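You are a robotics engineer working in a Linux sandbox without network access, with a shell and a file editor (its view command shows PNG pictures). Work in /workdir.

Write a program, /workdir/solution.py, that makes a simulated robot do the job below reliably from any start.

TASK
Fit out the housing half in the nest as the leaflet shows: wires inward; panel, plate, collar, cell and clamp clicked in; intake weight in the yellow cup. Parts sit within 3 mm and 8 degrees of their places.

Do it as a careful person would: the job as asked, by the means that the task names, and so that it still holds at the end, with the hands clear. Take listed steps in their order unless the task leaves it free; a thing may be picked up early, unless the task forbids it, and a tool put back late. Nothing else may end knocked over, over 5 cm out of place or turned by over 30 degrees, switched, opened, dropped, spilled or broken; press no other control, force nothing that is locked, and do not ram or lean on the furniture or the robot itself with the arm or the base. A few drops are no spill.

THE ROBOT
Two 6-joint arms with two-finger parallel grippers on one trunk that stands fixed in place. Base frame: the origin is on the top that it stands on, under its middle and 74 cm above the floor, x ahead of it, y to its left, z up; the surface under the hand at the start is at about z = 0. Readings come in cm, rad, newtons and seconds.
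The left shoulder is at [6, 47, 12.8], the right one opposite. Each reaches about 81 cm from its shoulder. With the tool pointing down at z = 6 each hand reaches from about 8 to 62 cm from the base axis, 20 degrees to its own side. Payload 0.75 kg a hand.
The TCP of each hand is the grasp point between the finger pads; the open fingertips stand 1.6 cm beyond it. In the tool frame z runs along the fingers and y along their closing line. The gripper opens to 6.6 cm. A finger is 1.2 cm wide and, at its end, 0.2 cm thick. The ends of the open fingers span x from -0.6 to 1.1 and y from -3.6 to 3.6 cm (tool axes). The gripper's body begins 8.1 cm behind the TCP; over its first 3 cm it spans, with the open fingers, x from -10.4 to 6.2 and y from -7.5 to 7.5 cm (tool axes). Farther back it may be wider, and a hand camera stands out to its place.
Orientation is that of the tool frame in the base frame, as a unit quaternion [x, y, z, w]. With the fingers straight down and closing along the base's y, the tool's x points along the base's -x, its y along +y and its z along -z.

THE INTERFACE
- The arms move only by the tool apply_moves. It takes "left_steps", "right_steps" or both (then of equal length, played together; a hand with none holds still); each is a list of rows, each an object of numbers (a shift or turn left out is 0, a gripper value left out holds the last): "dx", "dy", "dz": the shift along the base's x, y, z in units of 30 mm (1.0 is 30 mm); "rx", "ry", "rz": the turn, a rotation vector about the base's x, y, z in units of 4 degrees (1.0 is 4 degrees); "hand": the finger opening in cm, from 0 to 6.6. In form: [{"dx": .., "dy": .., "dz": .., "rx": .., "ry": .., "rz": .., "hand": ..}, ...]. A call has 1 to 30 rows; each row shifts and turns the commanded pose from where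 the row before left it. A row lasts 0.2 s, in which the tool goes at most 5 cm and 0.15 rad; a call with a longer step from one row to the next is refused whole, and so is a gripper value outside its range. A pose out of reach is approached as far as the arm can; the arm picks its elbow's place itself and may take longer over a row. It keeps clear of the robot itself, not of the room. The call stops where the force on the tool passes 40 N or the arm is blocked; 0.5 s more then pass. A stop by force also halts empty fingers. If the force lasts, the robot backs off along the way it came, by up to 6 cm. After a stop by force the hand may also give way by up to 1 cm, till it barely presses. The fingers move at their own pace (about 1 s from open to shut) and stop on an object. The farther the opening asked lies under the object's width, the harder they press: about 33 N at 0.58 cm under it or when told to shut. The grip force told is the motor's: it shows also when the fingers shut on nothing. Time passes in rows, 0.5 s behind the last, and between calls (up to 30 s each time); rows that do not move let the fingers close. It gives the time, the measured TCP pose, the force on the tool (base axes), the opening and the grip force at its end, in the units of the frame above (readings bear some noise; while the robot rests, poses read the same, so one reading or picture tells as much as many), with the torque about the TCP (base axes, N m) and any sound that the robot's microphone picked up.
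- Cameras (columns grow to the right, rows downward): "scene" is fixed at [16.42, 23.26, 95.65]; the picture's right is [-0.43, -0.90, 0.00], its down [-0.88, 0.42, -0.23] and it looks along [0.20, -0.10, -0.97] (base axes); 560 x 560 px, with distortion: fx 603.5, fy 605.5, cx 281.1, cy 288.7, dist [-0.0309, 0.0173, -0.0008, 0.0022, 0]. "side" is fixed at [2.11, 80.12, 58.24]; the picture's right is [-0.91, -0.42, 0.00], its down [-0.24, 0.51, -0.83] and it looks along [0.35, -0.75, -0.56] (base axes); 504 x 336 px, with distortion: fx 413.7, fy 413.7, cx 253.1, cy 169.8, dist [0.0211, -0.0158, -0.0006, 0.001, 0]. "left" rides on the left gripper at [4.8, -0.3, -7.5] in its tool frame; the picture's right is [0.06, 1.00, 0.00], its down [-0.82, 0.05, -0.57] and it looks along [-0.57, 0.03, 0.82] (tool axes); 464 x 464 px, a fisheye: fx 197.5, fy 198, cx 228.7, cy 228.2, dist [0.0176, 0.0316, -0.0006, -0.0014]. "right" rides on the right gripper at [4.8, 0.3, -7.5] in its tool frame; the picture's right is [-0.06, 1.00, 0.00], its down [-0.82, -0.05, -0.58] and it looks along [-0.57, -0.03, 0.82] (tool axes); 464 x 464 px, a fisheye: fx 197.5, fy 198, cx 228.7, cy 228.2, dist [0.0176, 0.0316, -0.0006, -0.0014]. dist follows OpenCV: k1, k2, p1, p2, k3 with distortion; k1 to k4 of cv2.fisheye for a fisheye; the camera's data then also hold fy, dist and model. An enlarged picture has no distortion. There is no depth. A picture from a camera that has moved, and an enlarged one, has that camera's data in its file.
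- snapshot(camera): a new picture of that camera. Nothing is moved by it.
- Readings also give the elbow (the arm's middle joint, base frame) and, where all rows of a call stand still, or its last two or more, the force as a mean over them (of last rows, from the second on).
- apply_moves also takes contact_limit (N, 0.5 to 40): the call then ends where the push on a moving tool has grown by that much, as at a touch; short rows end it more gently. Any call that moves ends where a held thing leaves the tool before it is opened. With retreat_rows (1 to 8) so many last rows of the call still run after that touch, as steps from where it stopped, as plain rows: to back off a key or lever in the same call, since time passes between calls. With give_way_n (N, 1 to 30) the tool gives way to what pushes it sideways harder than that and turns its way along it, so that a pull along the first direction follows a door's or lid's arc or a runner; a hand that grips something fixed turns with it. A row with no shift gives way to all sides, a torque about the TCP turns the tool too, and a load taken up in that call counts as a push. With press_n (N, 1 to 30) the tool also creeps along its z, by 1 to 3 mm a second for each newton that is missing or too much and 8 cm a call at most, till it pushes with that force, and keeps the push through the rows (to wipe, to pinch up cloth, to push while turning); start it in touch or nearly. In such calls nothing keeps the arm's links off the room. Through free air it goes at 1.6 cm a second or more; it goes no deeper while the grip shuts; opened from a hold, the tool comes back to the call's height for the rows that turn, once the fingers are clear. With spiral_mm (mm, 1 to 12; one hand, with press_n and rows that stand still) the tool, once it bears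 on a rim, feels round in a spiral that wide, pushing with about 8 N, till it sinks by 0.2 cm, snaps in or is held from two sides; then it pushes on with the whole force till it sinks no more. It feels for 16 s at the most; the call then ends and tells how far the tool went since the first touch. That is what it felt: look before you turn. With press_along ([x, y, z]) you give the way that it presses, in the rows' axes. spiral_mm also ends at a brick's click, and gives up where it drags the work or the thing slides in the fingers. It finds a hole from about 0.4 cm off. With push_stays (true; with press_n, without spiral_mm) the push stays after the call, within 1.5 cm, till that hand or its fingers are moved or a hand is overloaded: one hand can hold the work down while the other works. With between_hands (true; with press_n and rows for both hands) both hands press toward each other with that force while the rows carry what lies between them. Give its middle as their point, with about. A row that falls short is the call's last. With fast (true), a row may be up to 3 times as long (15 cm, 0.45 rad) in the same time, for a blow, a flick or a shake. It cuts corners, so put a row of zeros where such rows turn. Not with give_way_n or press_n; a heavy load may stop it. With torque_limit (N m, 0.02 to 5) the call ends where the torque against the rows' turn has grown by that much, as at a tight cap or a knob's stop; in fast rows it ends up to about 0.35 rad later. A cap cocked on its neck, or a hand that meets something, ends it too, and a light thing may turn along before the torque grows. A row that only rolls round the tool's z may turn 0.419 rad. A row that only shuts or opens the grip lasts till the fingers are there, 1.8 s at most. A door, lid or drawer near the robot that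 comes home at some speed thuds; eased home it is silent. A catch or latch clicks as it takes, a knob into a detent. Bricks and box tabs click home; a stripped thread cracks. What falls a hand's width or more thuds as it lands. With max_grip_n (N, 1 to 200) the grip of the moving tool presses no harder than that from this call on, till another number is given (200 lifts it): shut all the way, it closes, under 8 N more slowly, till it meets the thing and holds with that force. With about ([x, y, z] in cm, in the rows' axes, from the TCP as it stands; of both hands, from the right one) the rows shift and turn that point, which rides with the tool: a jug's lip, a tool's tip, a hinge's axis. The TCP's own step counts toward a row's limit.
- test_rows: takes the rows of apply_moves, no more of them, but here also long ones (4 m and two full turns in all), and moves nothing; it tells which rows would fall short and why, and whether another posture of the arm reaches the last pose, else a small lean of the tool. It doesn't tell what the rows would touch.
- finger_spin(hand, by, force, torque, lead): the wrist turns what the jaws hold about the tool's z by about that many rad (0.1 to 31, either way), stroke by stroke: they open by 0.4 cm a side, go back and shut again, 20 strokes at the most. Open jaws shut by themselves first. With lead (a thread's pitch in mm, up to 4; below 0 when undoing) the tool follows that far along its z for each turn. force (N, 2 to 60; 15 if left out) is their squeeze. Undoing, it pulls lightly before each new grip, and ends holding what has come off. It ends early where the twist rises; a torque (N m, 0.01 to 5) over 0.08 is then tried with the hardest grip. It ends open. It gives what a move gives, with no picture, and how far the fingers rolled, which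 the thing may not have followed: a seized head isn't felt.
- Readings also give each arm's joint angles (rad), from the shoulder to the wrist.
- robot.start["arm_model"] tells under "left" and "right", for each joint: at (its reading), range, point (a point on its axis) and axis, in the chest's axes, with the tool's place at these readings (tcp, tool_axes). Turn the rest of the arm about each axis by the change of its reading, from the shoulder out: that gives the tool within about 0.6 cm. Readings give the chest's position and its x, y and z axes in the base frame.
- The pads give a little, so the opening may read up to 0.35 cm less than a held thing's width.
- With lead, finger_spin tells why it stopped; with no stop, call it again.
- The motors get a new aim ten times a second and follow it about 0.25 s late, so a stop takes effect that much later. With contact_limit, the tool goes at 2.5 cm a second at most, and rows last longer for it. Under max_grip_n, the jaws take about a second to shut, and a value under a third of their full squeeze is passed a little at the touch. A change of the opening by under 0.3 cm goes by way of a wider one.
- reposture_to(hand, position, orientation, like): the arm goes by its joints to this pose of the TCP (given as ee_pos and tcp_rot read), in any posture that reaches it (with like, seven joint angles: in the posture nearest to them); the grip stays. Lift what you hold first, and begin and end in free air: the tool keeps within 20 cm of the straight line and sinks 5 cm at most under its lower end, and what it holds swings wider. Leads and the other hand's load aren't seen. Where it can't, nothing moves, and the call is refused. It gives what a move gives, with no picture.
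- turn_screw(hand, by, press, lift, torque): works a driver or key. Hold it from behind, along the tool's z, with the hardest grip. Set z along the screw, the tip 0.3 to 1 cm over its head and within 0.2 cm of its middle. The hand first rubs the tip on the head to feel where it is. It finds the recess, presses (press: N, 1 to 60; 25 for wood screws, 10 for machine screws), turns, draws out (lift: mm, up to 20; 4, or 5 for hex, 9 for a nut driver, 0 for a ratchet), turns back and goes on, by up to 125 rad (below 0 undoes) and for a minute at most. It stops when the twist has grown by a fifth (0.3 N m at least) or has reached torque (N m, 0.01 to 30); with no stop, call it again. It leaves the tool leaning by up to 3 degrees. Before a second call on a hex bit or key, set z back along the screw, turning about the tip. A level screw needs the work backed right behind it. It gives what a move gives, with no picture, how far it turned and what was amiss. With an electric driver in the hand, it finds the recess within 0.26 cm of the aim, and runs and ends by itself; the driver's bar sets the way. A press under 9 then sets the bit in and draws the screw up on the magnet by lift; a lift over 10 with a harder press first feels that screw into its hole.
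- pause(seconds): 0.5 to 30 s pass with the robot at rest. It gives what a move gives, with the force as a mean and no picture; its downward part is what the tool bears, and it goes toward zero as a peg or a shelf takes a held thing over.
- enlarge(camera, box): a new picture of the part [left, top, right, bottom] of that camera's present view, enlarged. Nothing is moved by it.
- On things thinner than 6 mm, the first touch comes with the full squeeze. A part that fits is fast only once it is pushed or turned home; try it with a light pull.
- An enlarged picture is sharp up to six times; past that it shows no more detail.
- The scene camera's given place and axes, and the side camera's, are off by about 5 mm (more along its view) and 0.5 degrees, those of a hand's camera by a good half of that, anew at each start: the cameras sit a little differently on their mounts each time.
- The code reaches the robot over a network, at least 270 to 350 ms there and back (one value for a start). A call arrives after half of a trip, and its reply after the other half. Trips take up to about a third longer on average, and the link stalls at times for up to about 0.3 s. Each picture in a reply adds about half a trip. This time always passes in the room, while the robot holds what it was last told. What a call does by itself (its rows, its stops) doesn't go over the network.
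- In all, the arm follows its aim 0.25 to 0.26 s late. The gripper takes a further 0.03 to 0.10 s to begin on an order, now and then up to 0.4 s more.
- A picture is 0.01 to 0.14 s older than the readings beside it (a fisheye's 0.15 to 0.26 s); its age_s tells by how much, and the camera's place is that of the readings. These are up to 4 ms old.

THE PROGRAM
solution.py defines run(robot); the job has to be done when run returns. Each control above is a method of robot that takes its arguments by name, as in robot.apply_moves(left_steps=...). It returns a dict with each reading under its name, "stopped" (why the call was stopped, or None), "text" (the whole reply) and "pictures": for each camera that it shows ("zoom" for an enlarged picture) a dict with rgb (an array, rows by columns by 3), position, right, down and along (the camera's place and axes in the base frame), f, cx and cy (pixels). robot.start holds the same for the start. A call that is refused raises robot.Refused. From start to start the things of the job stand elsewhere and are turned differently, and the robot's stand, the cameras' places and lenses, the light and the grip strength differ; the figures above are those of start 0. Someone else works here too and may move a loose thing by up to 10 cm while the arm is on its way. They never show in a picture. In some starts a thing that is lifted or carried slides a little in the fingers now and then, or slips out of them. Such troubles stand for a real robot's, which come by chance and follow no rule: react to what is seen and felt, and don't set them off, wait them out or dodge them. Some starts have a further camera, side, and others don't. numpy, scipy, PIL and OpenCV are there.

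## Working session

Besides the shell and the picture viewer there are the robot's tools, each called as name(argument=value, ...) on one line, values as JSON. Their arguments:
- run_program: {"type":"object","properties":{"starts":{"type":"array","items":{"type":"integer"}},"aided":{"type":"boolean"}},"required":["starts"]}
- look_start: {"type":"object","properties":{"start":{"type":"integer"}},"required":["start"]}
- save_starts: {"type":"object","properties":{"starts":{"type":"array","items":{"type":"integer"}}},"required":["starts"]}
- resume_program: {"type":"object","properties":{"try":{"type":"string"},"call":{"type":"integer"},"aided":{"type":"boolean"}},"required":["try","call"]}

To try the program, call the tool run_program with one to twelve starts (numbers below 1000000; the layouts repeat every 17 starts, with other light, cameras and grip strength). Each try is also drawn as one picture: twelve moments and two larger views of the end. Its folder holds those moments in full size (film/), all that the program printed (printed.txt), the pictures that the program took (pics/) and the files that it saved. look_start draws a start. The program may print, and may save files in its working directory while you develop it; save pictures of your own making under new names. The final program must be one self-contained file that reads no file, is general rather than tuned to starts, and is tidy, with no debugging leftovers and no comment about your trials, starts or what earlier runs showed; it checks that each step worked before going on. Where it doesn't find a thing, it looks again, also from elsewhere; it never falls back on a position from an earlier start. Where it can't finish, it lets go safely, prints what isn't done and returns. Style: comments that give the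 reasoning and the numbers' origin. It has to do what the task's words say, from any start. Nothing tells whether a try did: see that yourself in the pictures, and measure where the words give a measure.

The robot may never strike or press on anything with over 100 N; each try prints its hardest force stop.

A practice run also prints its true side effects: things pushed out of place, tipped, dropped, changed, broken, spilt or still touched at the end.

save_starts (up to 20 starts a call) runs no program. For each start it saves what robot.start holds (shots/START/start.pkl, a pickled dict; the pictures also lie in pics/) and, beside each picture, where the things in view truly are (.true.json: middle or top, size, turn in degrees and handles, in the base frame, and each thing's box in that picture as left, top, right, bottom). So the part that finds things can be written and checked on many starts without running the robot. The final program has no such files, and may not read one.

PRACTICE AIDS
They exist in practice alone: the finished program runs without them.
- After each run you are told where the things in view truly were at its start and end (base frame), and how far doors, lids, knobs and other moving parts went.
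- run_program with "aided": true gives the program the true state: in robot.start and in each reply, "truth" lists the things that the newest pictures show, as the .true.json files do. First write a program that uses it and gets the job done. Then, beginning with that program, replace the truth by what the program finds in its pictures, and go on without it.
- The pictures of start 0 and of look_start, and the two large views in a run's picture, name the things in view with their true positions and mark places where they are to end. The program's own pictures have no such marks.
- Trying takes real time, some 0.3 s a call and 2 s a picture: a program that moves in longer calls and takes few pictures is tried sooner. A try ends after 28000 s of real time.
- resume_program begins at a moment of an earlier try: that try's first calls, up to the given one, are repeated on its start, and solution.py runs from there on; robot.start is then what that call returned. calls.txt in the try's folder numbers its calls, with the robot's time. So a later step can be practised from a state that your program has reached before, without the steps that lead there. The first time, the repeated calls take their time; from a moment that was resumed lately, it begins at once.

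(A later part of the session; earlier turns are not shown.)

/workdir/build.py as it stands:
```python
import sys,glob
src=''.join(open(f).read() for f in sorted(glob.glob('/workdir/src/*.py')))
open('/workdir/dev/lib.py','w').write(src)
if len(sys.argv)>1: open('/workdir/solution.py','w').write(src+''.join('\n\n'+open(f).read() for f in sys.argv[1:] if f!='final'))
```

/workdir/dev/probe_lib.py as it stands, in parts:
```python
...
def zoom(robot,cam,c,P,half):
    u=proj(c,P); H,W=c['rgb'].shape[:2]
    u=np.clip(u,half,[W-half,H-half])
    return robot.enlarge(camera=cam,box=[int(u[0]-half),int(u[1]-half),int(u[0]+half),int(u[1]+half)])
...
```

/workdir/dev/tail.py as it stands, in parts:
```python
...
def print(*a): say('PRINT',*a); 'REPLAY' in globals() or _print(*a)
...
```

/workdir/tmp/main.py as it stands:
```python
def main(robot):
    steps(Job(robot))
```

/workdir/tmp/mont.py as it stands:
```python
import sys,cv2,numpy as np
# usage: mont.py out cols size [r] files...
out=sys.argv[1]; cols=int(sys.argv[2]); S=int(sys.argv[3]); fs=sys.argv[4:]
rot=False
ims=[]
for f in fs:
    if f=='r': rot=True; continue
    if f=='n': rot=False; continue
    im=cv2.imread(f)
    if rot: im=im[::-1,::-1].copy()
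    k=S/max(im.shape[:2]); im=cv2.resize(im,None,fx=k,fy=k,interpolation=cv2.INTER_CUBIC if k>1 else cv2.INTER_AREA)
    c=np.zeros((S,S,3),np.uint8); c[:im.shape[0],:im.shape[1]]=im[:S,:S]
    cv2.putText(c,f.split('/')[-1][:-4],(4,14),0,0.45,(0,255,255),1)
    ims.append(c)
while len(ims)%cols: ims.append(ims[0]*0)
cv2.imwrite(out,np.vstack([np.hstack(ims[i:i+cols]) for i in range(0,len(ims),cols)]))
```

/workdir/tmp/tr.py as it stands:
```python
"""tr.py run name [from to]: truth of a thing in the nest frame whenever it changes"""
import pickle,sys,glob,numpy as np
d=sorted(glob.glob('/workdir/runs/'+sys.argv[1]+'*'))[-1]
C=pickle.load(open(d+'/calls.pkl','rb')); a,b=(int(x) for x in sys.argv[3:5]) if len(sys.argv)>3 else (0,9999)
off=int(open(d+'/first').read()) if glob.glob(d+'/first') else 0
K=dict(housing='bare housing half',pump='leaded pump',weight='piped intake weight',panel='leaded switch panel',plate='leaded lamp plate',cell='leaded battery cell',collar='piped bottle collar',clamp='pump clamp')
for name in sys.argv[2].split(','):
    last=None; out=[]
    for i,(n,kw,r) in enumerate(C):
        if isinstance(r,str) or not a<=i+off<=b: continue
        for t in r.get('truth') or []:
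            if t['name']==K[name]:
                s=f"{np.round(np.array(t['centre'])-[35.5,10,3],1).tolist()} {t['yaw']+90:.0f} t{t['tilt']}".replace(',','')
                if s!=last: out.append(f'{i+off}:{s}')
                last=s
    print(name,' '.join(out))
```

run_program(starts=[3], aided=true)

```text
start 3: the program ran to its end; ended at 541 s after 188 calls; force stops 0; side effects: none; picture: runs/024_start3/film.png
truly, at the start (base frame, cm): bare housing half middle [35.5, 35.7, 0.8], turned -95.0 degrees; leaded pump middle [46.7, 9.7, 3.0], turned -90.0 degrees; piped intake weight middle [40.7, -3.6, 1.7], turned 90.0 degrees; leaded switch panel middle [46.7, 19.4, 3.0], turned -90.0 degrees; leaded lamp plate middle [46.7, 0.5, 3.0], turned -90.0 degrees; leaded battery cell middle [41.7, 13.8, 2.5], turned -180.0 degrees; piped bottle collar middle [44.3, 4.2, 3.0], turned -90.0 degrees; pump clamp middle [14.9, 25.1, 1.3], turned -107.0 degrees; crank case middle [35.5, -13.5, 3.6], turned -90.0 degrees; short intake tube middle [41.2, 1.4, 2.0]; red cell wire middle [43.4, 12.2, 1.7]; diaphragm holder middle [27.0, -16.5, 0.7], turned -90.0 degrees; black motor wire middle [48.7, 16.5, 2.2]; black cell wire middle [43.6, 11.7, 1.7]; red motor wire middle [49.8, 16.5, 2.0]; large motor middle [44.0, -13.5, 3.2], turned -90.0 degrees
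truly, at the end (base frame, cm): bare housing half middle [29.6, 10.0, 2.0], turned -90.0 degrees; leaded pump middle [35.6, 9.8, 3.0], turned -90.0 degrees; piped intake weight middle [29.6, -3.7, 1.7], turned 90.0 degrees; leaded switch panel middle [35.6, 19.3, 3.0], turned -90.0 degrees; leaded lamp plate middle [35.6, 0.4, 3.0], turned -90.0 degrees; leaded battery cell middle [25.7, 18.2, 2.5], turned -90.0 degrees; piped bottle collar middle [33.2, 4.2, 3.0], turned -89.0 degrees; pump clamp middle [35.6, 11.3, 3.4], turned -90.0 degrees; diaphragm holder middle [27.0, -16.5, 0.7], turned -90.0 degrees; wobble plate middle [37.0, -21.5, 0.9], turned -90.0 degrees; crank case middle [35.5, -13.5, 3.6], turned -90.0 degrees; brass cam middle [45.0, -21.5, 0.6], turned -90.0 degrees; large motor middle [44.0, -13.5, 3.2], turned -90.0 degrees; short intake tube middle [30.2, 1.4, 2.0]
```

```bash
cd /workdir; ./L 0 | grep -v " fit " | cut -c1-150; ls $(ls -d runs/* | tail -1)
```

```text
 0 STEP 0 begin
 7 fingers right 6.6 -> 6.56 tip [-9.1 -9.39 6.17 -0.34 0 -0.12]
 15 fingers left 6.6 -> 6.61 tip [-9.05 -2.67 6.07 0.8 0 -0.23]
 19 STEP 1 seat_housing
 23 settle 1 [-0.09 0.04 0.13]
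 25 settle 1 [-0.11 0.03 0.09]
 26 fingers left 0 -> 1.43 tip [-1.48 27.25 -2.25 -0.13 -2.62 -8.11]
 31 settle 1 [0.09 0.05 0.04]
 33 settle 1 [-0.03 0.02 -0.08]
 35 fingers left 3.43 -> 3.43 tip [-7.58 1.23 -0.79 -0.09 -4.36 -3.23]
 37 STEP 2 seat_cell
 41 settle 1 [-0.17 -0.04 -0.27]
 44 settle 1 [0.01 0 0.12]
 45 fingers left 0 -> 4.9 tip [5.89 3.84 -0.03 -0.22 0.07 -0.2]
 51 settle 1 [-0.08 0.06 -0.03]
 54 settle 1 [-0.01 0.06 -0.04]
 55 TEXT None heard: snap
 55 press 9 True off [0.07 0.14 -0.03] F [0.5 1.1 -3.5]
 56 fingers left 5.7 -> 5.69 tip [-9.89 7.99 -0.04 -0.17 -0.01 90.61]
 57 STEP 3 keep_housing
 58 STEP 4 seat_collar
 63 settle 1 [0.02 -0.08 0.09]
 66 settle 1 [-0.01 -0.05 -0.03]
 67 fingers left 0 -> 2.28 tip [11.22 2.2 -0.37 -0.14 25.16 89.87]
 72 settle 1 [0.13 0.1 0.15]
 76 settle 2 [-0.06 -0.03 0.05]
 77 fingers right 0 -> 1.59 tip [8.71 -5.62 0.68 0.08 24.98 -89.54]
 85 settle 2 [0.05 -0.02 0] [-0.08 0 0.03]
 92 settle 3 [0.08 0.02 -0.01] [-0.05 -0.07 -0.05]
 93 TEXT None heard: snap
 93 press 9 True off [-0.09 -0.03 0.09] F [1.2 2.8 0.6]
 94 fingers right 2.39 -> 2.39 tip [-2.49 -5.47 0.82 0.05 24.78 -90.08]
 97 STEP 5 seat_pump
101 settle 2 [-0.05 -0.06 -0.03]
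102 fingers left 3.08 -> 3.13 tip [0.02 2.09 0 0.27 23.36 89.77]
105 STEP 6 keep_housing
106 STEP 7 seat_clamp
115 settle 1 [0.03 -0.02 0.09]
118 settle 1 [-0.03 -0.06 -0.11]
119 fingers left 0 -> 3.55 tip [-20.51 15.14 -1.7 0.2 24.84 -106.33]
126 settle 2 [-0.03 -0.13 -0.09]
130 settle 2 [-0.01 0 0.12]
131 TEXT None heard: snap
131 press 9 True off [0.01 0.04 0.16] F [0.6 -0.2 -1]
132 fingers left 4.35 -> 4.33 tip [0.07 1.52 0.55 0.03 24.48 -90.32]
133 STEP 8 keep_housing
134 STEP 9 seat_weight
137 STEP 10 seat_panel
142 settle 1 [0.1 0.15 0.28]
145 settle 1 [-0.12 -0.01 -0.08]
146 fingers left 0 -> 0.53 tip [11.51 9.41 1.11 -0.16 24.67 179.57]
151 settle 1 [0.07 -0.05 0.17]
155 settle 2 [-0.06 0.07 -0.02]
156 TEXT None heard: snap
156 press 9 True off [-0.03 -0.02 0.25] F [0.6 -0.3 2]
157 fingers left 1.33 -> 1.28 tip [0.27 9.5 1.38 0.31 24.97 179.8]
158 STEP 11 keep_housing
159 STEP 12 seat_plate
164 settle 1 [0.09 -0.06 0.23]
168 settle 2 [0.09 -0.06 0.05]
169 fingers left 0 -> 0.41 tip [11.82 -9.57 1.3 0.16 25.33 -176.8]
174 settle 1 [0.17 0.01 0.1]
179 settle 3 [-0.07 0.04 -0.11]
180 TEXT None heard: snap
180 press 9 True off [-0.03 -0.11 0.16] F [4.1 -10 0.2]
181 fingers left 1.21 -> 1.2 tip [0.39 -9.59 1.45 0.41 25.4 -179.73]
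182 STEP 13 true_housing
calls.pkl
calls.txt
film
film.png
log.txt
pics
printed.txt
solution.py
state_105.pkl
state_106.pkl
state_133.pkl
state_134.pkl
state_137.pkl
state_158.pkl
state_159.pkl
state_182.pkl
state_183.pkl
state_19.pkl
state_37.pkl
state_57.pkl
state_58.pkl
state_97.pkl
```

```bash
cd /workdir && cp -r src src_v1 && python3 build.py final && cp solution.py tmp/solution_v1.py && python3 tmp/tr.py 024 housing,cell,pump,collar,clamp,weight,panel,plate 186 190; ./R 024 c186 c187 c188
```

```text
housing 186:[-5.9 0.0 -1.0] 0 t0
cell 186:[-9.8 8.2 -0.5] 0 t4
pump 186:[0.1 -0.2 0.0] 0 t0
collar 186:[-2.3 -5.8 0.0] 1 t3
clamp 186:[0.1 1.3 0.4] 0 t0
weight 186:[-5.9 -13.7 -1.3] 180 t0
panel 186:[0.1 9.3 0.0] 0 t0
plate 186:[0.1 -9.6 0.0] 0 t0
```

View /workdir/tmp/m.png

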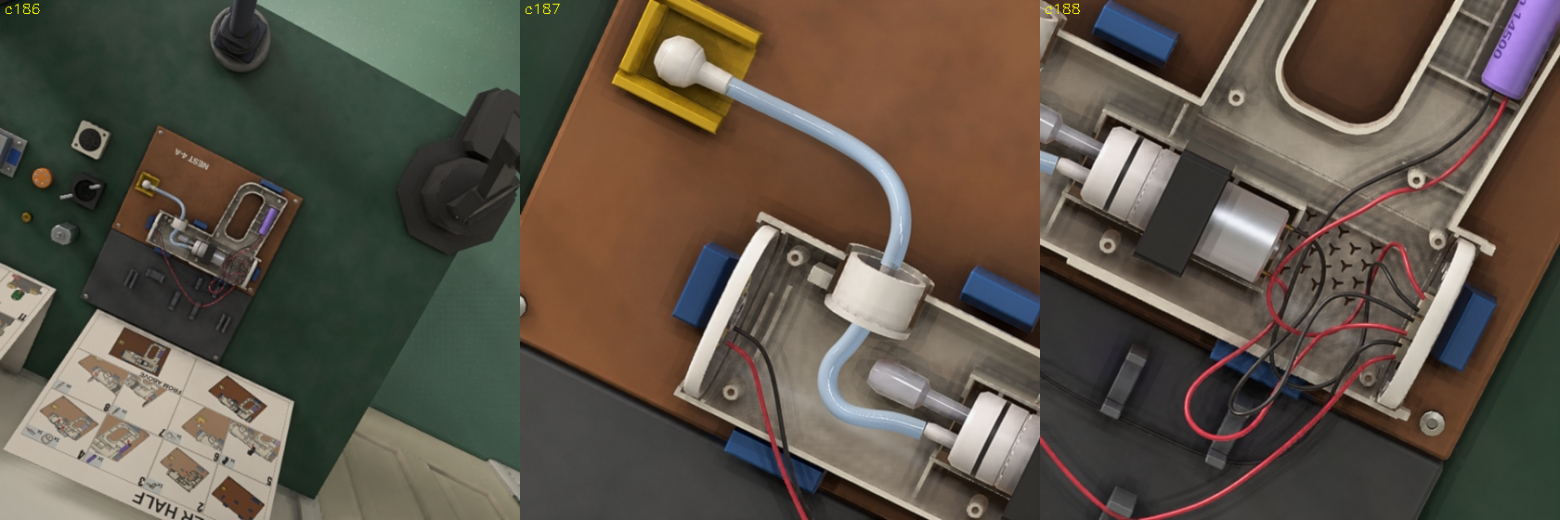

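```bash
cd /workdir && ls runs/001*/pics runs/002*/pics | head -60; ls tmp/*.png | head -40
```

```text
runs/002_start4/pics:
000_left.json
000_left.png
000_right.json
000_right.png
000_scene.json
000_scene.png
000_side.json
000_side.png
004_scene.json
004_scene.png
005_zoom.json
005_zoom.png
006_zoom.json
006_zoom.png
007_zoom.json
007_zoom.png
008_zoom.json
008_zoom.png
009_zoom.json
009_zoom.png
012_left.json
012_left.png
014_left.json
014_left.png
015_zoom.json
015_zoom.png
018_left.json
018_left.png
019_zoom.json
019_zoom.png
tmp/lay0.png
tmp/lay1.png
tmp/lay2.png
tmp/m.png
tmp/m2.png
tmp/m3.pngls: cannot access 'runs/001*/pics': No such file or directory
```

```bash
cd /workdir && ls runs | head -8; python3 tmp/mont.py tmp/m.png 3 520 runs/002_start4/pics/00[5-9]_zoom.png runs/002_start4/pics/004_scene.png
```

```text
002_start4
003_start1
004_start4
005_start0
005_start16
005_start9
006_start0
007_start2
```

View /workdir/tmp/m.png

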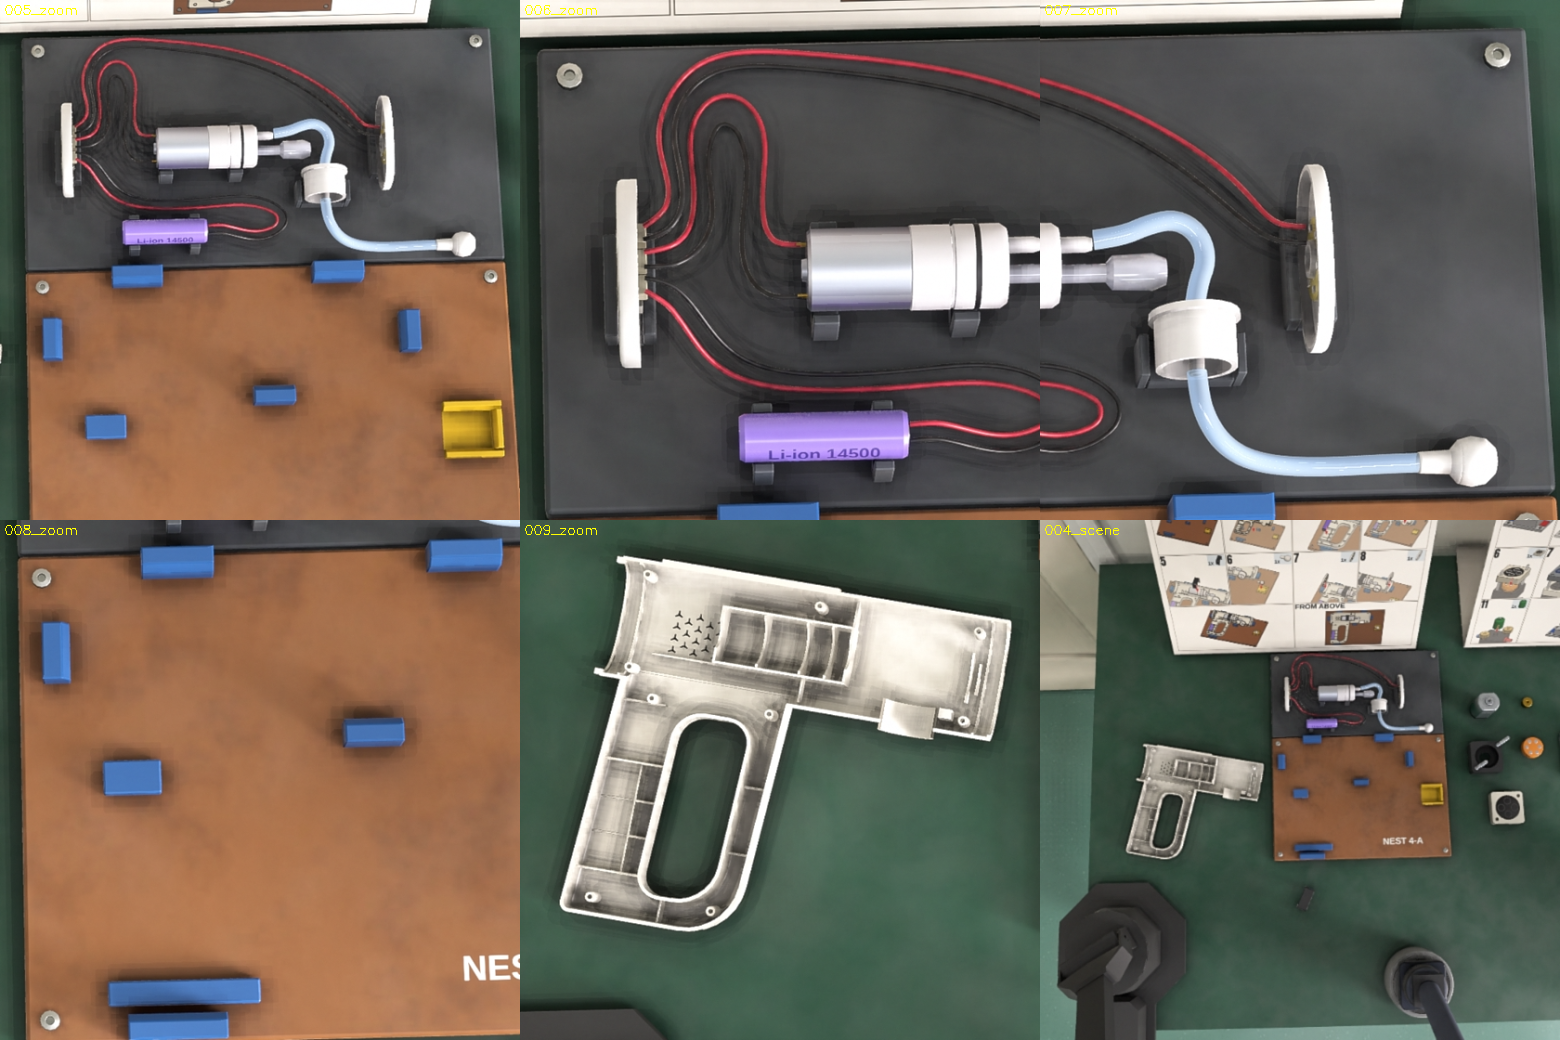

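```bash
cd /workdir && python3 - <<'E'
import glob,json,numpy as np
for f in sorted(glob.glob('runs/00[2-7]*/pics/*zoom.json')):
    j=json.load(open(f)); p=np.array(j['position']); a=np.array(j['along'])
    # where the picture centre hits z=5
    r,d=np.array(j['right']),np.array(j['down']); 
    import cv2; h,w=cv2.imread(f[:-4]+'png').shape[:2]
    v=a+r*(w/2-j['cx'])/j['f']+d*(h/2-j['cy'])/j['f']; q=p+v*(5-p[2])/v[2]
    if q[0]>52: print(f,q.round(),round(j['f']))
E
```

```text
runs/002_start4/pics/015_zoom.json [56. 29.  5.] 287
runs/002_start4/pics/019_zoom.json [56. 10.  5.] 287
runs/003_start1/pics/005_zoom.json [79. 36.  5.] 3655
runs/003_start1/pics/006_zoom.json [77. 24.  5.] 3662
runs/003_start1/pics/007_zoom.json [78. 11.  5.] 3659
runs/003_start1/pics/008_zoom.json [76. -0.  5.] 3647
runs/003_start1/pics/009_zoom.json [63. 34.  5.] 3670
runs/003_start1/pics/010_zoom.json [67. 24.  5.] 3674
runs/003_start1/pics/011_zoom.json [65. 12.  5.] 3670
runs/003_start1/pics/012_zoom.json [65.  3.  5.] 3662
runs/003_start1/pics/013_zoom.json [56. 27.  5.] 3681
runs/003_start1/pics/014_zoom.json [56.  5.  5.] 3674
```

```bash
cd /workdir && python3 tmp/mont.py tmp/m.png 3 520 runs/003_start1/pics/00[57]_zoom.png runs/003_start1/pics/01[1-4]_zoom.png
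```

```text
(no output)
```

View /workdir/tmp/m.png

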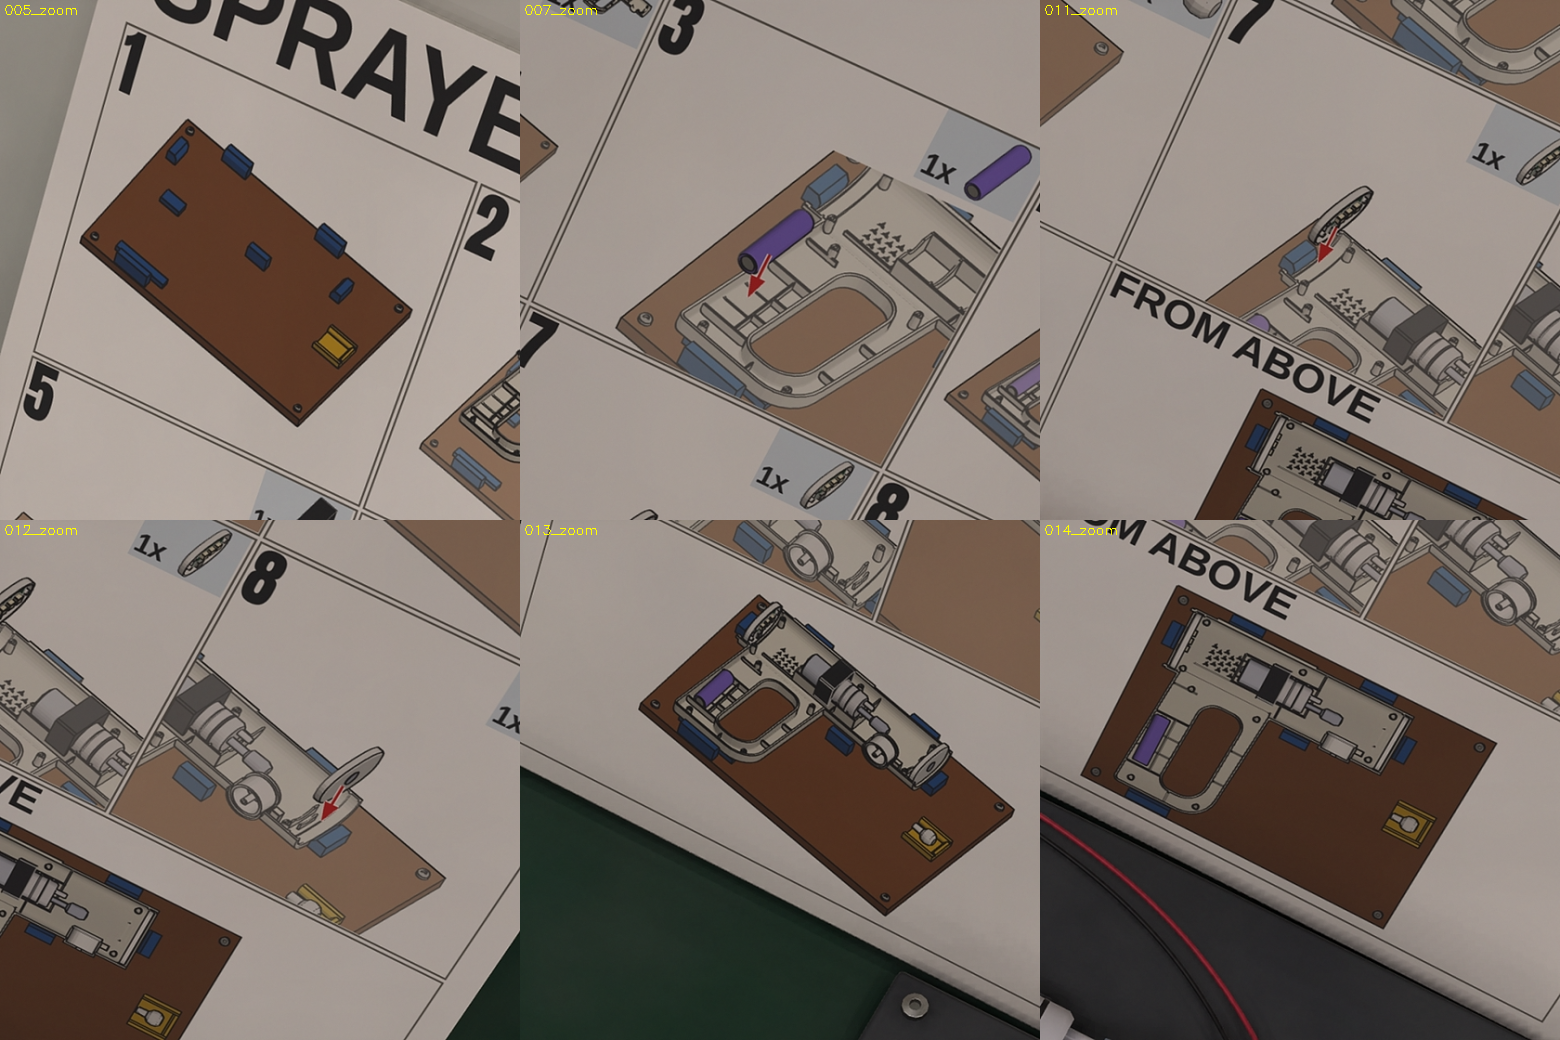

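View /workdir/runs/024_start3/film.png

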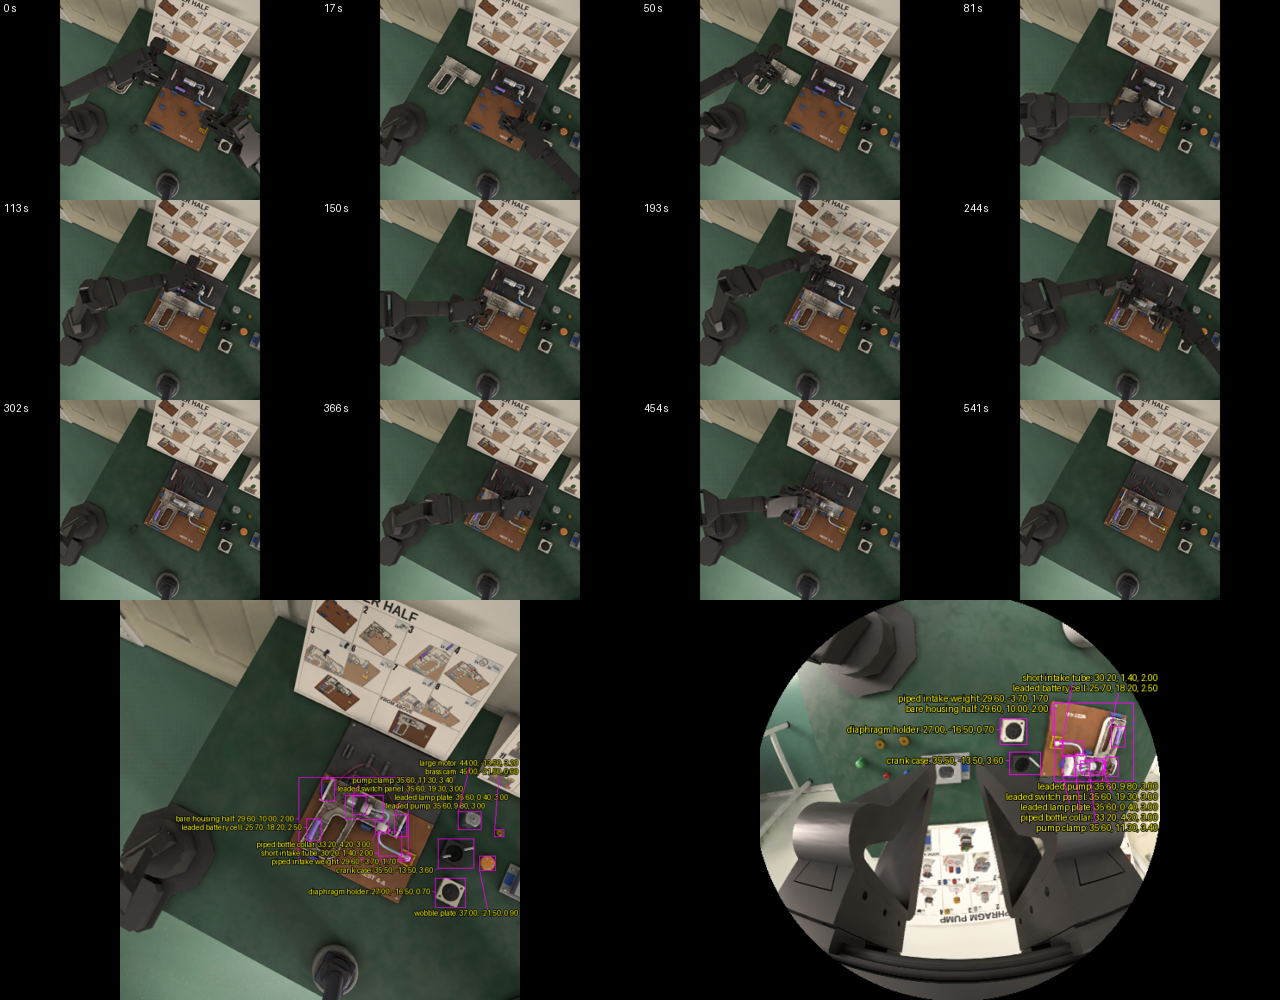

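```bash
cd /workdir
python3 build.py dev/tail.py tmp/main.py; cat > S <<'E'
#!/bin/bash
# S run_prefix : short summary of each run
for d in /workdir/runs/$1*; do echo "== $(basename $d) $(tail -1 $d/calls.txt | cut -c1-14)"; grep -E "PRINT|press .* False|REFUSED|Error|TEXT" $d/log.txt | grep -v "heard: snap" | sed 's/  */ /g' | cut -c1-150; n=$(tail -1 $d/calls.txt | cut -d' ' -f1); python3 /workdir/tmp/tr.py $(basename $d) housing,cell,pump,collar,clamp,weight,panel,plate $((n-2)) 9999 | sed 's/ [0-9]*:/ /' | tr '\n' ';'; echo; done
E
chmod +x S; sed -i "s|sys.argv\[1\]+'\*'))\[-1\]|sys.argv[1]+'*'),key=lambda d:d.endswith(sys.argv[1]))[-1]|" tmp/tr.py; ./S 024
```

```text
== 024_start3 188 540.8 s en
housing [-5.9 0.0 -1.0] 0 t0;cell [-9.8 8.2 -0.5] 0 t4;pump [0.1 -0.2 0.0] 0 t0;collar [-2.3 -5.8 0.0] 1 t3;clamp [0.1 1.3 0.4] 0 t0;weight [-5.9 -13.7 -1.3] 180 t0;panel [0.1 9.3 0.0] 0 t0;plate [0.1 -9.6 0.0] 0 t0;
```

run_program(starts=[4,5,6,7,8,9], aided=true)

```text
start 4: the program ran to its end; ended at 548 s after 192 calls; force stops 0; side effects: none; picture: runs/025_start4/film.png
truly, at the start (base frame, cm): bare housing half middle [28.2, 35.2, 0.8], turned -101.0 degrees; leaded pump middle [46.7, 9.7, 3.0], turned -90.0 degrees; piped intake weight middle [40.7, -3.6, 1.7], turned 90.0 degrees; leaded switch panel middle [46.7, 19.4, 3.0], turned -90.0 degrees; leaded lamp plate middle [46.7, 0.5, 3.0], turned -90.0 degrees; leaded battery cell middle [41.7, 13.8, 2.5], turned -180.0 degrees; piped bottle collar middle [44.3, 4.2, 3.0], turned -90.0 degrees; pump clamp middle [13.1, 17.2, 1.3], turned -115.0 degrees; short intake tube middle [41.2, 1.4, 2.0]; crank case middle [35.5, -13.5, 3.6], turned -90.0 degrees; large motor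 middle [44.0, -13.5, 3.2], turned -90.0 degrees; short feed tube middle [46.9, 5.0, 3.3]; diaphragm holder middle [27.0, -16.5, 0.7], turned -90.0 degrees; wobble plate middle [37.0, -21.5, 0.9], turned -90.0 degrees; black cell wire middle [43.6, 11.7, 1.7]; red cell wire middle [43.4, 12.2, 1.7]
truly, at the end (base frame, cm): bare housing half middle [29.5, 10.1, 2.0], turned -91.0 degrees; leaded pump middle [35.5, 9.9, 3.0], turned -91.0 degrees; piped intake weight middle [29.4, -3.5, 1.7], turned 90.0 degrees; leaded switch panel middle [35.6, 19.4, 3.0], turned -90.0 degrees; leaded lamp plate middle [35.4, 0.6, 3.0], turned -89.0 degrees; leaded battery cell middle [25.6, 18.4, 2.5], turned -90.0 degrees; piped bottle collar middle [33.0, 4.3, 3.0], turned -90.0 degrees; pump clamp middle [35.5, 11.4, 3.4], turned -90.0 degrees; diaphragm holder middle [27.0, -16.5, 0.7], turned -90.0 degrees; wobble plate middle [37.0, -21.5, 0.9], turned -90.0 degrees; crank case middle [35.5, -13.5, 3.6], turned -90.0 degrees; brass cam middle [45.0, -21.5, 0.6], turned -90.0 degrees; valve plate middle [44.5, -43.5, 0.6], turned -90.0 degrees; large motor middle [44.0, -13.5, 3.2], turned -90.0 degrees; pump head middle [44.5, -52.5, 1.2], turned -90.0 degrees; short intake tube middle [30.0, 1.5, 2.0]

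start 5: the program ran to its end; ended at 696 s after 234 calls; force stops 0; side effects: none; picture: runs/025_start5/film.png
truly, at the start (base frame, cm): bare housing half middle [29.1, 35.5, 0.8], turned -101.0 degrees; leaded pump middle [46.7, 9.7, 3.0], turned -90.0 degrees; piped intake weight middle [40.7, -3.6, 1.7], turned 90.0 degrees; leaded switch panel middle [46.7, 19.4, 3.0], turned -90.0 degrees; leaded lamp plate middle [46.7, 0.5, 3.0], turned -90.0 degrees; leaded battery cell middle [41.7, 13.8, 2.5], turned -180.0 degrees; piped bottle collar middle [44.3, 4.2, 3.0], turned -90.0 degrees; pump clamp middle [15.7, 26.9, 1.3], turned -66.0 degrees; short intake tube middle [41.2, 1.4, 2.0]; crank case middle [35.5, -13.5, 3.6], turned -90.0 degrees; diaphragm holder middle [27.0, -16.5, 0.7], turned -90.0 degrees; large motor middle [44.0, -13.5, 3.2], turned -90.0 degrees; short feed tube middle [46.9, 5.0, 3.3]; black cell wire middle [43.6, 11.7, 1.7]; red cell wire middle [43.4, 12.2, 1.7]; wobble plate middle [37.0, -21.5, 0.9], turned -90.0 degrees
truly, at the end (base frame, cm): bare housing half middle [29.8, 10.1, 2.0], turned -90.0 degrees; leaded pump middle [35.8, 9.9, 3.0], turned -90.0 degrees; piped intake weight middle [29.9, -3.7, 1.7], turned 91.0 degrees; leaded switch panel middle [35.8, 19.5, 3.0], turned -90.0 degrees; leaded lamp plate middle [35.8, 0.6, 3.0], turned -89.0 degrees; leaded battery cell middle [25.9, 18.3, 2.6], turned -89.0 degrees; piped bottle collar middle [33.4, 4.3, 3.0], turned -88.0 degrees; pump clamp middle [35.8, 11.4, 3.4], turned -90.0 degrees; diaphragm holder middle [27.0, -16.5, 0.7], turned -90.0 degrees; wobble plate middle [37.0, -21.5, 0.9], turned -90.0 degrees; crank case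 middle [35.5, -13.5, 3.6], turned -90.0 degrees; brass cam middle [45.0, -21.5, 0.6], turned -90.0 degrees; valve plate middle [44.5, -43.5, 0.6], turned -90.0 degrees; large motor middle [44.0, -13.5, 3.2], turned -90.0 degrees; pump head middle [44.5, -52.5, 1.2], turned -90.0 degrees; short intake tube middle [30.4, 1.4, 2.0]
true_housing the housing does not sit in the nest
true_housing the housing does not sit in the nest

start 6: the program ran to its end; ended at 442 s after 157 calls; force stops 2, the hardest at 40 N; side effects: none; picture: runs/025_start6/film.png
truly, at the start (base frame, cm): bare housing half middle [27.6, 32.0, 0.8], turned -61.0 degrees; leaded pump middle [46.7, 9.7, 3.0], turned -90.0 degrees; piped intake weight middle [40.7, -3.6, 1.7], turned 90.0 degrees; leaded switch panel middle [46.7, 19.4, 3.0], turned -90.0 degrees; leaded lamp plate middle [46.7, 0.5, 3.0], turned -90.0 degrees; leaded battery cell middle [41.7, 13.8, 2.5], turned -180.0 degrees; piped bottle collar middle [44.3, 4.2, 3.0], turned -90.0 degrees; pump clamp middle [18.9, 26.5, 1.3], turned -123.0 degrees; short intake tube middle [41.2, 1.4, 2.0]; crank case middle [35.5, -13.5, 3.6], turned -90.0 degrees; large motor middle [44.0, -13.5, 3.2], turned -90.0 degrees; short feed tube middle [46.9, 5.0, 3.3]; diaphragm holder middle [27.0, -16.5, 0.7], turned -90.0 degrees; black cell wire middle [43.6, 11.7, 1.7]; red cell wire middle [43.4, 12.2, 1.7]; wobble plate middle [37.0, -21.5, 0.9], turned -90.0 degrees
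truly, at the end (base frame, cm): bare housing half middle [29.5, 10.3, 2.0], turned -93.0 degrees; leaded pump middle [35.4, 9.8, 3.0], turned -93.0 degrees; piped intake weight middle [29.4, -3.4, 1.7], turned 93.0 degrees; leaded switch panel middle [46.7, 19.4, 3.0], turned -92.0 degrees; leaded lamp plate middle [46.7, 0.5, 3.0], turned -90.0 degrees; leaded battery cell middle [26.0, 18.8, 2.5], turned 87.0 degrees; piped bottle collar middle [32.7, 4.3, 3.0], turned -92.0 degrees; pump clamp middle [18.9, 26.5, 1.3], turned -123.0 degrees; diaphragm holder middle [27.0, -16.5, 0.7], turned -90.0 degrees; wobble plate middle [37.0, -21.5, 0.9], turned -90.0 degrees; crank case middle [35.5, -13.5, 3.6], turned -90.0 degrees; brass cam middle [45.0, -21.5, 0.6], turned -90.0 degrees; valve plate middle [44.5, -43.5, 0.6], turned -90.0 degrees; large motor middle [44.0, -13.5, 3.2], turned -90.0 degrees; pump head middle [44.5, -52.5, 1.2], turned -90.0 degrees; short intake tube middle [29.7, 1.6, 2.0]
seat_housing stopped in row 8 (left hand): the held thing left the tool; the commanded pose is now the measured one
seat_clamp stopped in row 6 (left hand): the force on the tool passed its limit at 40 N (the readings are from after the stop); the commanded pose is now the measured one
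seat_clamp stopped in row 7 (left hand): the force on the tool passed its limit at 40 N (the readings are from after the stop); the commanded pose is now the measured one

start 7: the program ran to its end; ended at 378 s after 132 calls; force stops 2, the hardest at 40 N; side effects: none; picture: runs/025_start7/film.png
truly, at the start (base frame, cm): bare housing half middle [37.7, 34.9, 0.8], turned -79.0 degrees; leaded pump middle [46.7, 9.7, 3.0], turned -90.0 degrees; piped intake weight middle [40.7, -3.6, 1.7], turned 90.0 degrees; leaded switch panel middle [46.7, 19.4, 3.0], turned -90.0 degrees; leaded lamp plate middle [46.7, 0.5, 3.0], turned -90.0 degrees; leaded battery cell middle [41.7, 13.8, 2.5], turned -180.0 degrees; piped bottle collar middle [44.3, 4.2, 3.0], turned -90.0 degrees; pump clamp middle [19.3, 31.3, 1.3], turned -118.0 degrees; crank case middle [35.5, -13.5, 3.6], turned -90.0 degrees; diaphragm holder middle [27.0, -16.5, 0.7], turned -90.0 degrees; short intake tube middle [41.2, 1.4, 2.0]; large motor middle [44.0, -13.5, 3.2], turned -90.0 degrees; wobble plate middle [37.0, -21.5, 0.9], turned -90.0 degrees; short feed tube middle [46.9, 5.0, 3.3]; red cell wire middle [43.4, 12.2, 1.7]; black cell wire middle [43.6, 11.7, 1.7]
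truly, at the end (base frame, cm): bare housing half middle [29.4, 10.1, 2.0], turned -91.0 degrees; leaded pump middle [35.4, 9.9, 3.0], turned -91.0 degrees; piped intake weight middle [29.8, -3.7, 1.7], turned 93.0 degrees; leaded switch panel middle [46.7, 19.4, 3.0], turned -90.0 degrees; leaded lamp plate middle [46.7, 0.5, 3.0], turned -90.0 degrees; leaded battery cell middle [25.6, 18.4, 2.5], turned 88.0 degrees; piped bottle collar middle [32.9, 4.3, 3.0], turned -89.0 degrees; pump clamp middle [19.3, 31.3, 1.3], turned -118.0 degrees; diaphragm holder middle [27.0, -16.5, 0.7], turned -90.0 degrees; wobble plate middle [37.0, -21.5, 0.9], turned -90.0 degrees; crank case middle [35.5, -13.5, 3.6], turned -90.0 degrees; brass cam middle [45.0, -21.5, 0.6], turned -90.0 degrees; valve plate middle [44.5, -43.5, 0.6], turned -90.0 degrees; large motor middle [44.0, -13.5, 3.2], turned -90.0 degrees; short intake tube middle [30.0, 1.4, 2.0]
seat_clamp stopped in row 6 (left hand): the force on the tool passed its limit at 40 N (the readings are from after the stop); the commanded pose is now the measured one
seat_clamp stopped in row 6 (left hand): the force on the tool passed its limit at 40 N (the readings are from after the stop); the commanded pose is now the measured one

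start 8: the program ran to its end; ended at 504 s after 180 calls; force stops 0; side effects: none; picture: runs/025_start8/film.png
truly, at the start (base frame, cm): bare housing half middle [32.3, 34.7, 0.8], turned -85.0 degrees; leaded pump middle [46.7, 9.7, 3.0], turned -90.0 degrees; piped intake weight middle [40.7, -3.6, 1.7], turned 90.0 degrees; leaded switch panel middle [46.7, 19.4, 3.0], turned -90.0 degrees; leaded lamp plate middle [46.7, 0.5, 3.0], turned -90.0 degrees; leaded battery cell middle [41.7, 13.8, 2.5], turned -180.0 degrees; piped bottle collar middle [44.3, 4.2, 3.0], turned -90.0 degrees; pump clamp middle [13.1, 20.0, 1.3], turned -76.0 degrees; short intake tube middle [41.2, 1.4, 2.0]; short feed tube middle [46.9, 5.0, 3.3]; crank case middle [35.5, -13.5, 3.6], turned -90.0 degrees; large motor middle [44.0, -13.5, 3.2], turned -90.0 degrees; black cell wire middle [43.6, 11.7, 1.7]; red cell wire middle [43.4, 12.2, 1.7]; diaphragm holder middle [27.0, -16.5, 0.7], turned -90.0 degrees; wobble plate middle [37.0, -21.5, 0.9], turned -90.0 degrees
truly, at the end (base frame, cm): bare housing half middle [29.5, 10.0, 2.0], turned -91.0 degrees; leaded pump middle [35.5, 9.7, 3.0], turned -91.0 degrees; piped intake weight middle [29.8, -3.7, 1.7], turned 94.0 degrees; leaded switch panel middle [35.6, 19.3, 3.0], turned -90.0 degrees; leaded lamp plate middle [35.4, 0.4, 3.0], turned -90.0 degrees; leaded battery cell middle [25.7, 18.3, 2.5], turned -91.0 degrees; piped bottle collar middle [33.0, 4.2, 3.0], turned -90.0 degrees; pump clamp middle [35.5, 11.2, 3.4], turned -91.0 degrees; diaphragm holder middle [27.0, -16.5, 0.7], turned -90.0 degrees; wobble plate middle [37.0, -21.5, 0.9], turned -90.0 degrees; crank case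 middle [35.5, -13.5, 3.6], turned -90.0 degrees; brass cam middle [45.0, -21.5, 0.6], turned -90.0 degrees; valve plate middle [44.5, -43.5, 0.6], turned -90.0 degrees; large motor middle [44.0, -13.5, 3.2], turned -90.0 degrees; pump head middle [44.5, -52.5, 1.2], turned -90.0 degrees; short intake tube middle [30.1, 1.4, 2.0]

start 9: the program ran to its end; ended at 477 s after 166 calls; force stops 0; side effects: none; picture: runs/025_start9/film.png
truly, at the start (base frame, cm): bare housing half middle [37.7, 33.3, 0.8], turned -93.0 degrees; leaded pump middle [46.7, 9.7, 3.0], turned -90.0 degrees; piped intake weight middle [40.7, -3.6, 1.7], turned 90.0 degrees; leaded switch panel middle [46.7, 19.4, 3.0], turned -90.0 degrees; leaded lamp plate middle [46.7, 0.5, 3.0], turned -90.0 degrees; leaded battery cell middle [41.7, 13.8, 2.5], turned -180.0 degrees; piped bottle collar middle [44.3, 4.2, 3.0], turned -90.0 degrees; pump clamp middle [14.8, 17.6, 1.3], turned -59.0 degrees; crank case middle [35.5, -13.5, 3.6], turned -90.0 degrees; large motor middle [44.0, -13.5, 3.2], turned -90.0 degrees; diaphragm holder middle [27.0, -16.5, 0.7], turned -90.0 degrees; wobble plate middle [37.0, -21.5, 0.9], turned -90.0 degrees; short intake tube middle [41.2, 1.4, 2.0]; brass cam middle [45.0, -21.5, 0.6], turned -90.0 degrees; short feed tube middle [46.9, 5.0, 3.3]; black cell wire middle [43.6, 11.7, 1.7]
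truly, at the end (base frame, cm): bare housing half middle [29.5, 10.1, 2.0], turned -91.0 degrees; leaded pump middle [35.4, 9.9, 3.0], turned -91.0 degrees; piped intake weight middle [29.7, -3.7, 1.7], turned 93.0 degrees; leaded switch panel middle [46.5, 18.4, 3.0], turned -90.0 degrees; leaded lamp plate middle [46.7, 0.5, 3.0], turned -90.0 degrees; leaded battery cell middle [25.7, 18.4, 2.5], turned -91.0 degrees; piped bottle collar middle [32.9, 4.3, 3.0], turned -88.0 degrees; pump clamp middle [35.4, 11.3, 3.4], turned -91.0 degrees; diaphragm holder middle [27.0, -16.5, 0.7], turned -90.0 degrees; wobble plate middle [37.0, -21.5, 0.9], turned -90.0 degrees; crank case middle [35.5, -13.5, 3.6], turned -90.0 degrees; brass cam middle [45.0, -21.5, 0.6], turned -90.0 degrees; valve plate middle [44.5, -43.5, 0.6], turned -90.0 degrees; large motor middle [44.0, -13.5, 3.2], turned -90.0 degrees; pump head middle [44.5, -52.5, 1.2], turned -90.0 degrees; short intake tube middle [30.0, 1.4, 2.0]
seat_panel stopped in row 4 (left hand): the held thing left the tool; the commanded pose is now the measured one
seat_panel the panel is not where it should be
```

```bash
cd /workdir; ./S 025
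```

```text
== 025_start4 192 547.6 s en
housing [-6.0 0.1 -1.0] -1 t0;cell [-9.9 8.4 -0.5] 0 t0;pump [0.0 -0.1 0.0] -1 t0;collar [-2.5 -5.7 0.0] 0 t1;clamp [0.0 1.4 0.4] 0 t0;weight [-6.1 -13.5 -1.3] 180 t0;panel [0.1 9.4 0.0] 0 t0;plate [-0.1 -9.4 0.0] 1 t0;
== 025_start5 234 695.2 s en
212 PRINT true_housing the housing does not sit in the nest
229 PRINT true_housing the housing does not sit in the nest
housing [-5.7 0.1 -1.0] 0 t0;cell [-9.6 8.3 -0.4] 1 t1;pump [0.3 -0.1 0.0] 0 t0;collar [-2.1 -5.7 0.0] 2 t1;clamp [0.3 1.4 0.4] 0 t0;weight [-5.6 -13.7 -1.3] 181 t0;panel [0.3 9.5 0.0] 0 t0;plate [0.3 -9.4 0.0] 1 t0;
== 025_start6 157 441.9 s en
 30 TEXT stopped in row 8 (left hand): the held thing left the tool; the commanded pose is now the measured one stopped in row 8 (left hand): the held
 30 PRINT seat_housing stopped in row 8 (left hand): the held thing left the tool; the commanded pose is now the measured one
139 TEXT stopped in row 6 (left hand): the force on the tool passed its limit at 40 N (the readings are from after the stop); the commanded pose is no
139 PRINT seat_clamp stopped in row 6 (left hand): the force on the tool passed its limit at 40 N (the readings are from after the stop); the commande
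140 TEXT None stops so far: 1, the hardest at 40 N
141 TEXT None stops so far: 1, the hardest at 40 N
144 TEXT None stops so far: 1, the hardest at 40 N
147 TEXT None stops so far: 1, the hardest at 40 N
148 TEXT None stops so far: 1, the hardest at 40 N
149 TEXT None stops so far: 1, the hardest at 40 N
150 TEXT None stops so far: 1, the hardest at 40 N
151 TEXT None stops so far: 1, the hardest at 40 N
152 TEXT stopped in row 7 (left hand): the force on the tool passed its limit at 40 N (the readings are from after the stop); the commanded pose is no
152 PRINT seat_clamp stopped in row 7 (left hand): the force on the tool passed its limit at 40 N (the readings are from after the stop); the commande
153 TEXT None stops so far: 2, the hardest at 40 N
154 TEXT None stops so far: 2, the hardest at 40 N
housing [-6.0 0.3 -1.0] -3 t0;cell [-9.5 8.8 -0.5] 177 t142;pump [-0.1 -0.2 0.0] -3 t0;collar [-2.8 -5.7 0.0] -2 t1;clamp [-16.6 16.5 -1.7] -33 t0;weight [-6.1 -13.4 -1.3] 183 t0;panel [11.2 9.4 0.0] -2 t0;plate [11.2 -9.5 0.0] 0 t1;
== 025_start7 132 378.0 s en
116 TEXT stopped in row 6 (left hand): the force on the tool passed its limit at 40 N (the readings are from after the stop); the commanded pose is no
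116 PRINT seat_clamp stopped in row 6 (left hand): the force on the tool passed its limit at 40 N (the readings are from after the stop); the commande
117 TEXT None stops so far: 1, the hardest at 40 N
118 TEXT None stops so far: 1, the hardest at 40 N
121 TEXT None stops so far: 1, the hardest at 40 N
124 TEXT None stops so far: 1, the hardest at 40 N
125 TEXT None stops so far: 1, the hardest at 40 N
126 TEXT None stops so far: 1, the hardest at 40 N
127 TEXT stopped in row 6 (left hand): the force on the tool passed its limit at 40 N (the readings are from after the stop); the commanded pose is no
127 PRINT seat_clamp stopped in row 6 (left hand): the force on the tool passed its limit at 40 N (the readings are from after the stop); the commande
128 TEXT None stops so far: 2, the hardest at 40 N
129 TEXT None stops so far: 2, the hardest at 40 N
housing [-6.1 0.1 -1.0] -1 t0;cell [-9.9 8.4 -0.5] 178 t146;pump [-0.1 -0.1 0.0] -1 t0;collar [-2.6 -5.7 0.0] 1 t1;clamp [-16.2 21.3 -1.7] -28 t0;weight [-5.7 -13.7 -1.3] 183 t0;panel [11.2 9.4 0.0] 0 t1;plate [11.2 -9.5 0.0] 0 t0;
== 025_start8 180 503.6 s en
housing [-6.0 0.0 -1.0] -1 t0;cell [-9.8 8.3 -0.5] -1 t0;pump [0.0 -0.3 0.0] -1 t0;collar [-2.5 -5.8 0.0] 0 t3;clamp [0.0 1.2 0.4] -1 t0;weight [-5.7 -13.7 -1.3] 184 t1;panel [0.1 9.3 0.0] 0 t0;plate [-0.1 -9.6 0.0] 0 t0;
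== 025_start9 166 477.1 s en
 92 press 9 False off [-0.01 -0.04 0.07] F [ 0.4 -1.7 -1. ]
132 press 9 False off [-0.04 -0.12 -0.02] F [ 0.5 -0.7 -2. ]
150 TEXT stopped in row 4 (left hand): the held thing left the tool; the commanded pose is now the measured one stopped in row 4 (left hand): the held
150 PRINT seat_panel stopped in row 4 (left hand): the held thing left the tool; the commanded pose is now the measured one
161 PRINT seat_panel the panel is not where it should be
housing [-6.0 0.1 -1.0] -1 t0;cell [-9.8 8.4 -0.5] -1 t1;pump [-0.1 -0.1 0.0] -1 t0;collar [-2.6 -5.7 0.0] 2 t2;clamp [-0.1 1.3 0.4] -1 t0;weight [-5.8 -13.7 -1.3] 183 t0;panel [11.0 8.4 0.0] 0 t48;plate [11.2 -9.5 0.0] 0 t2;
```

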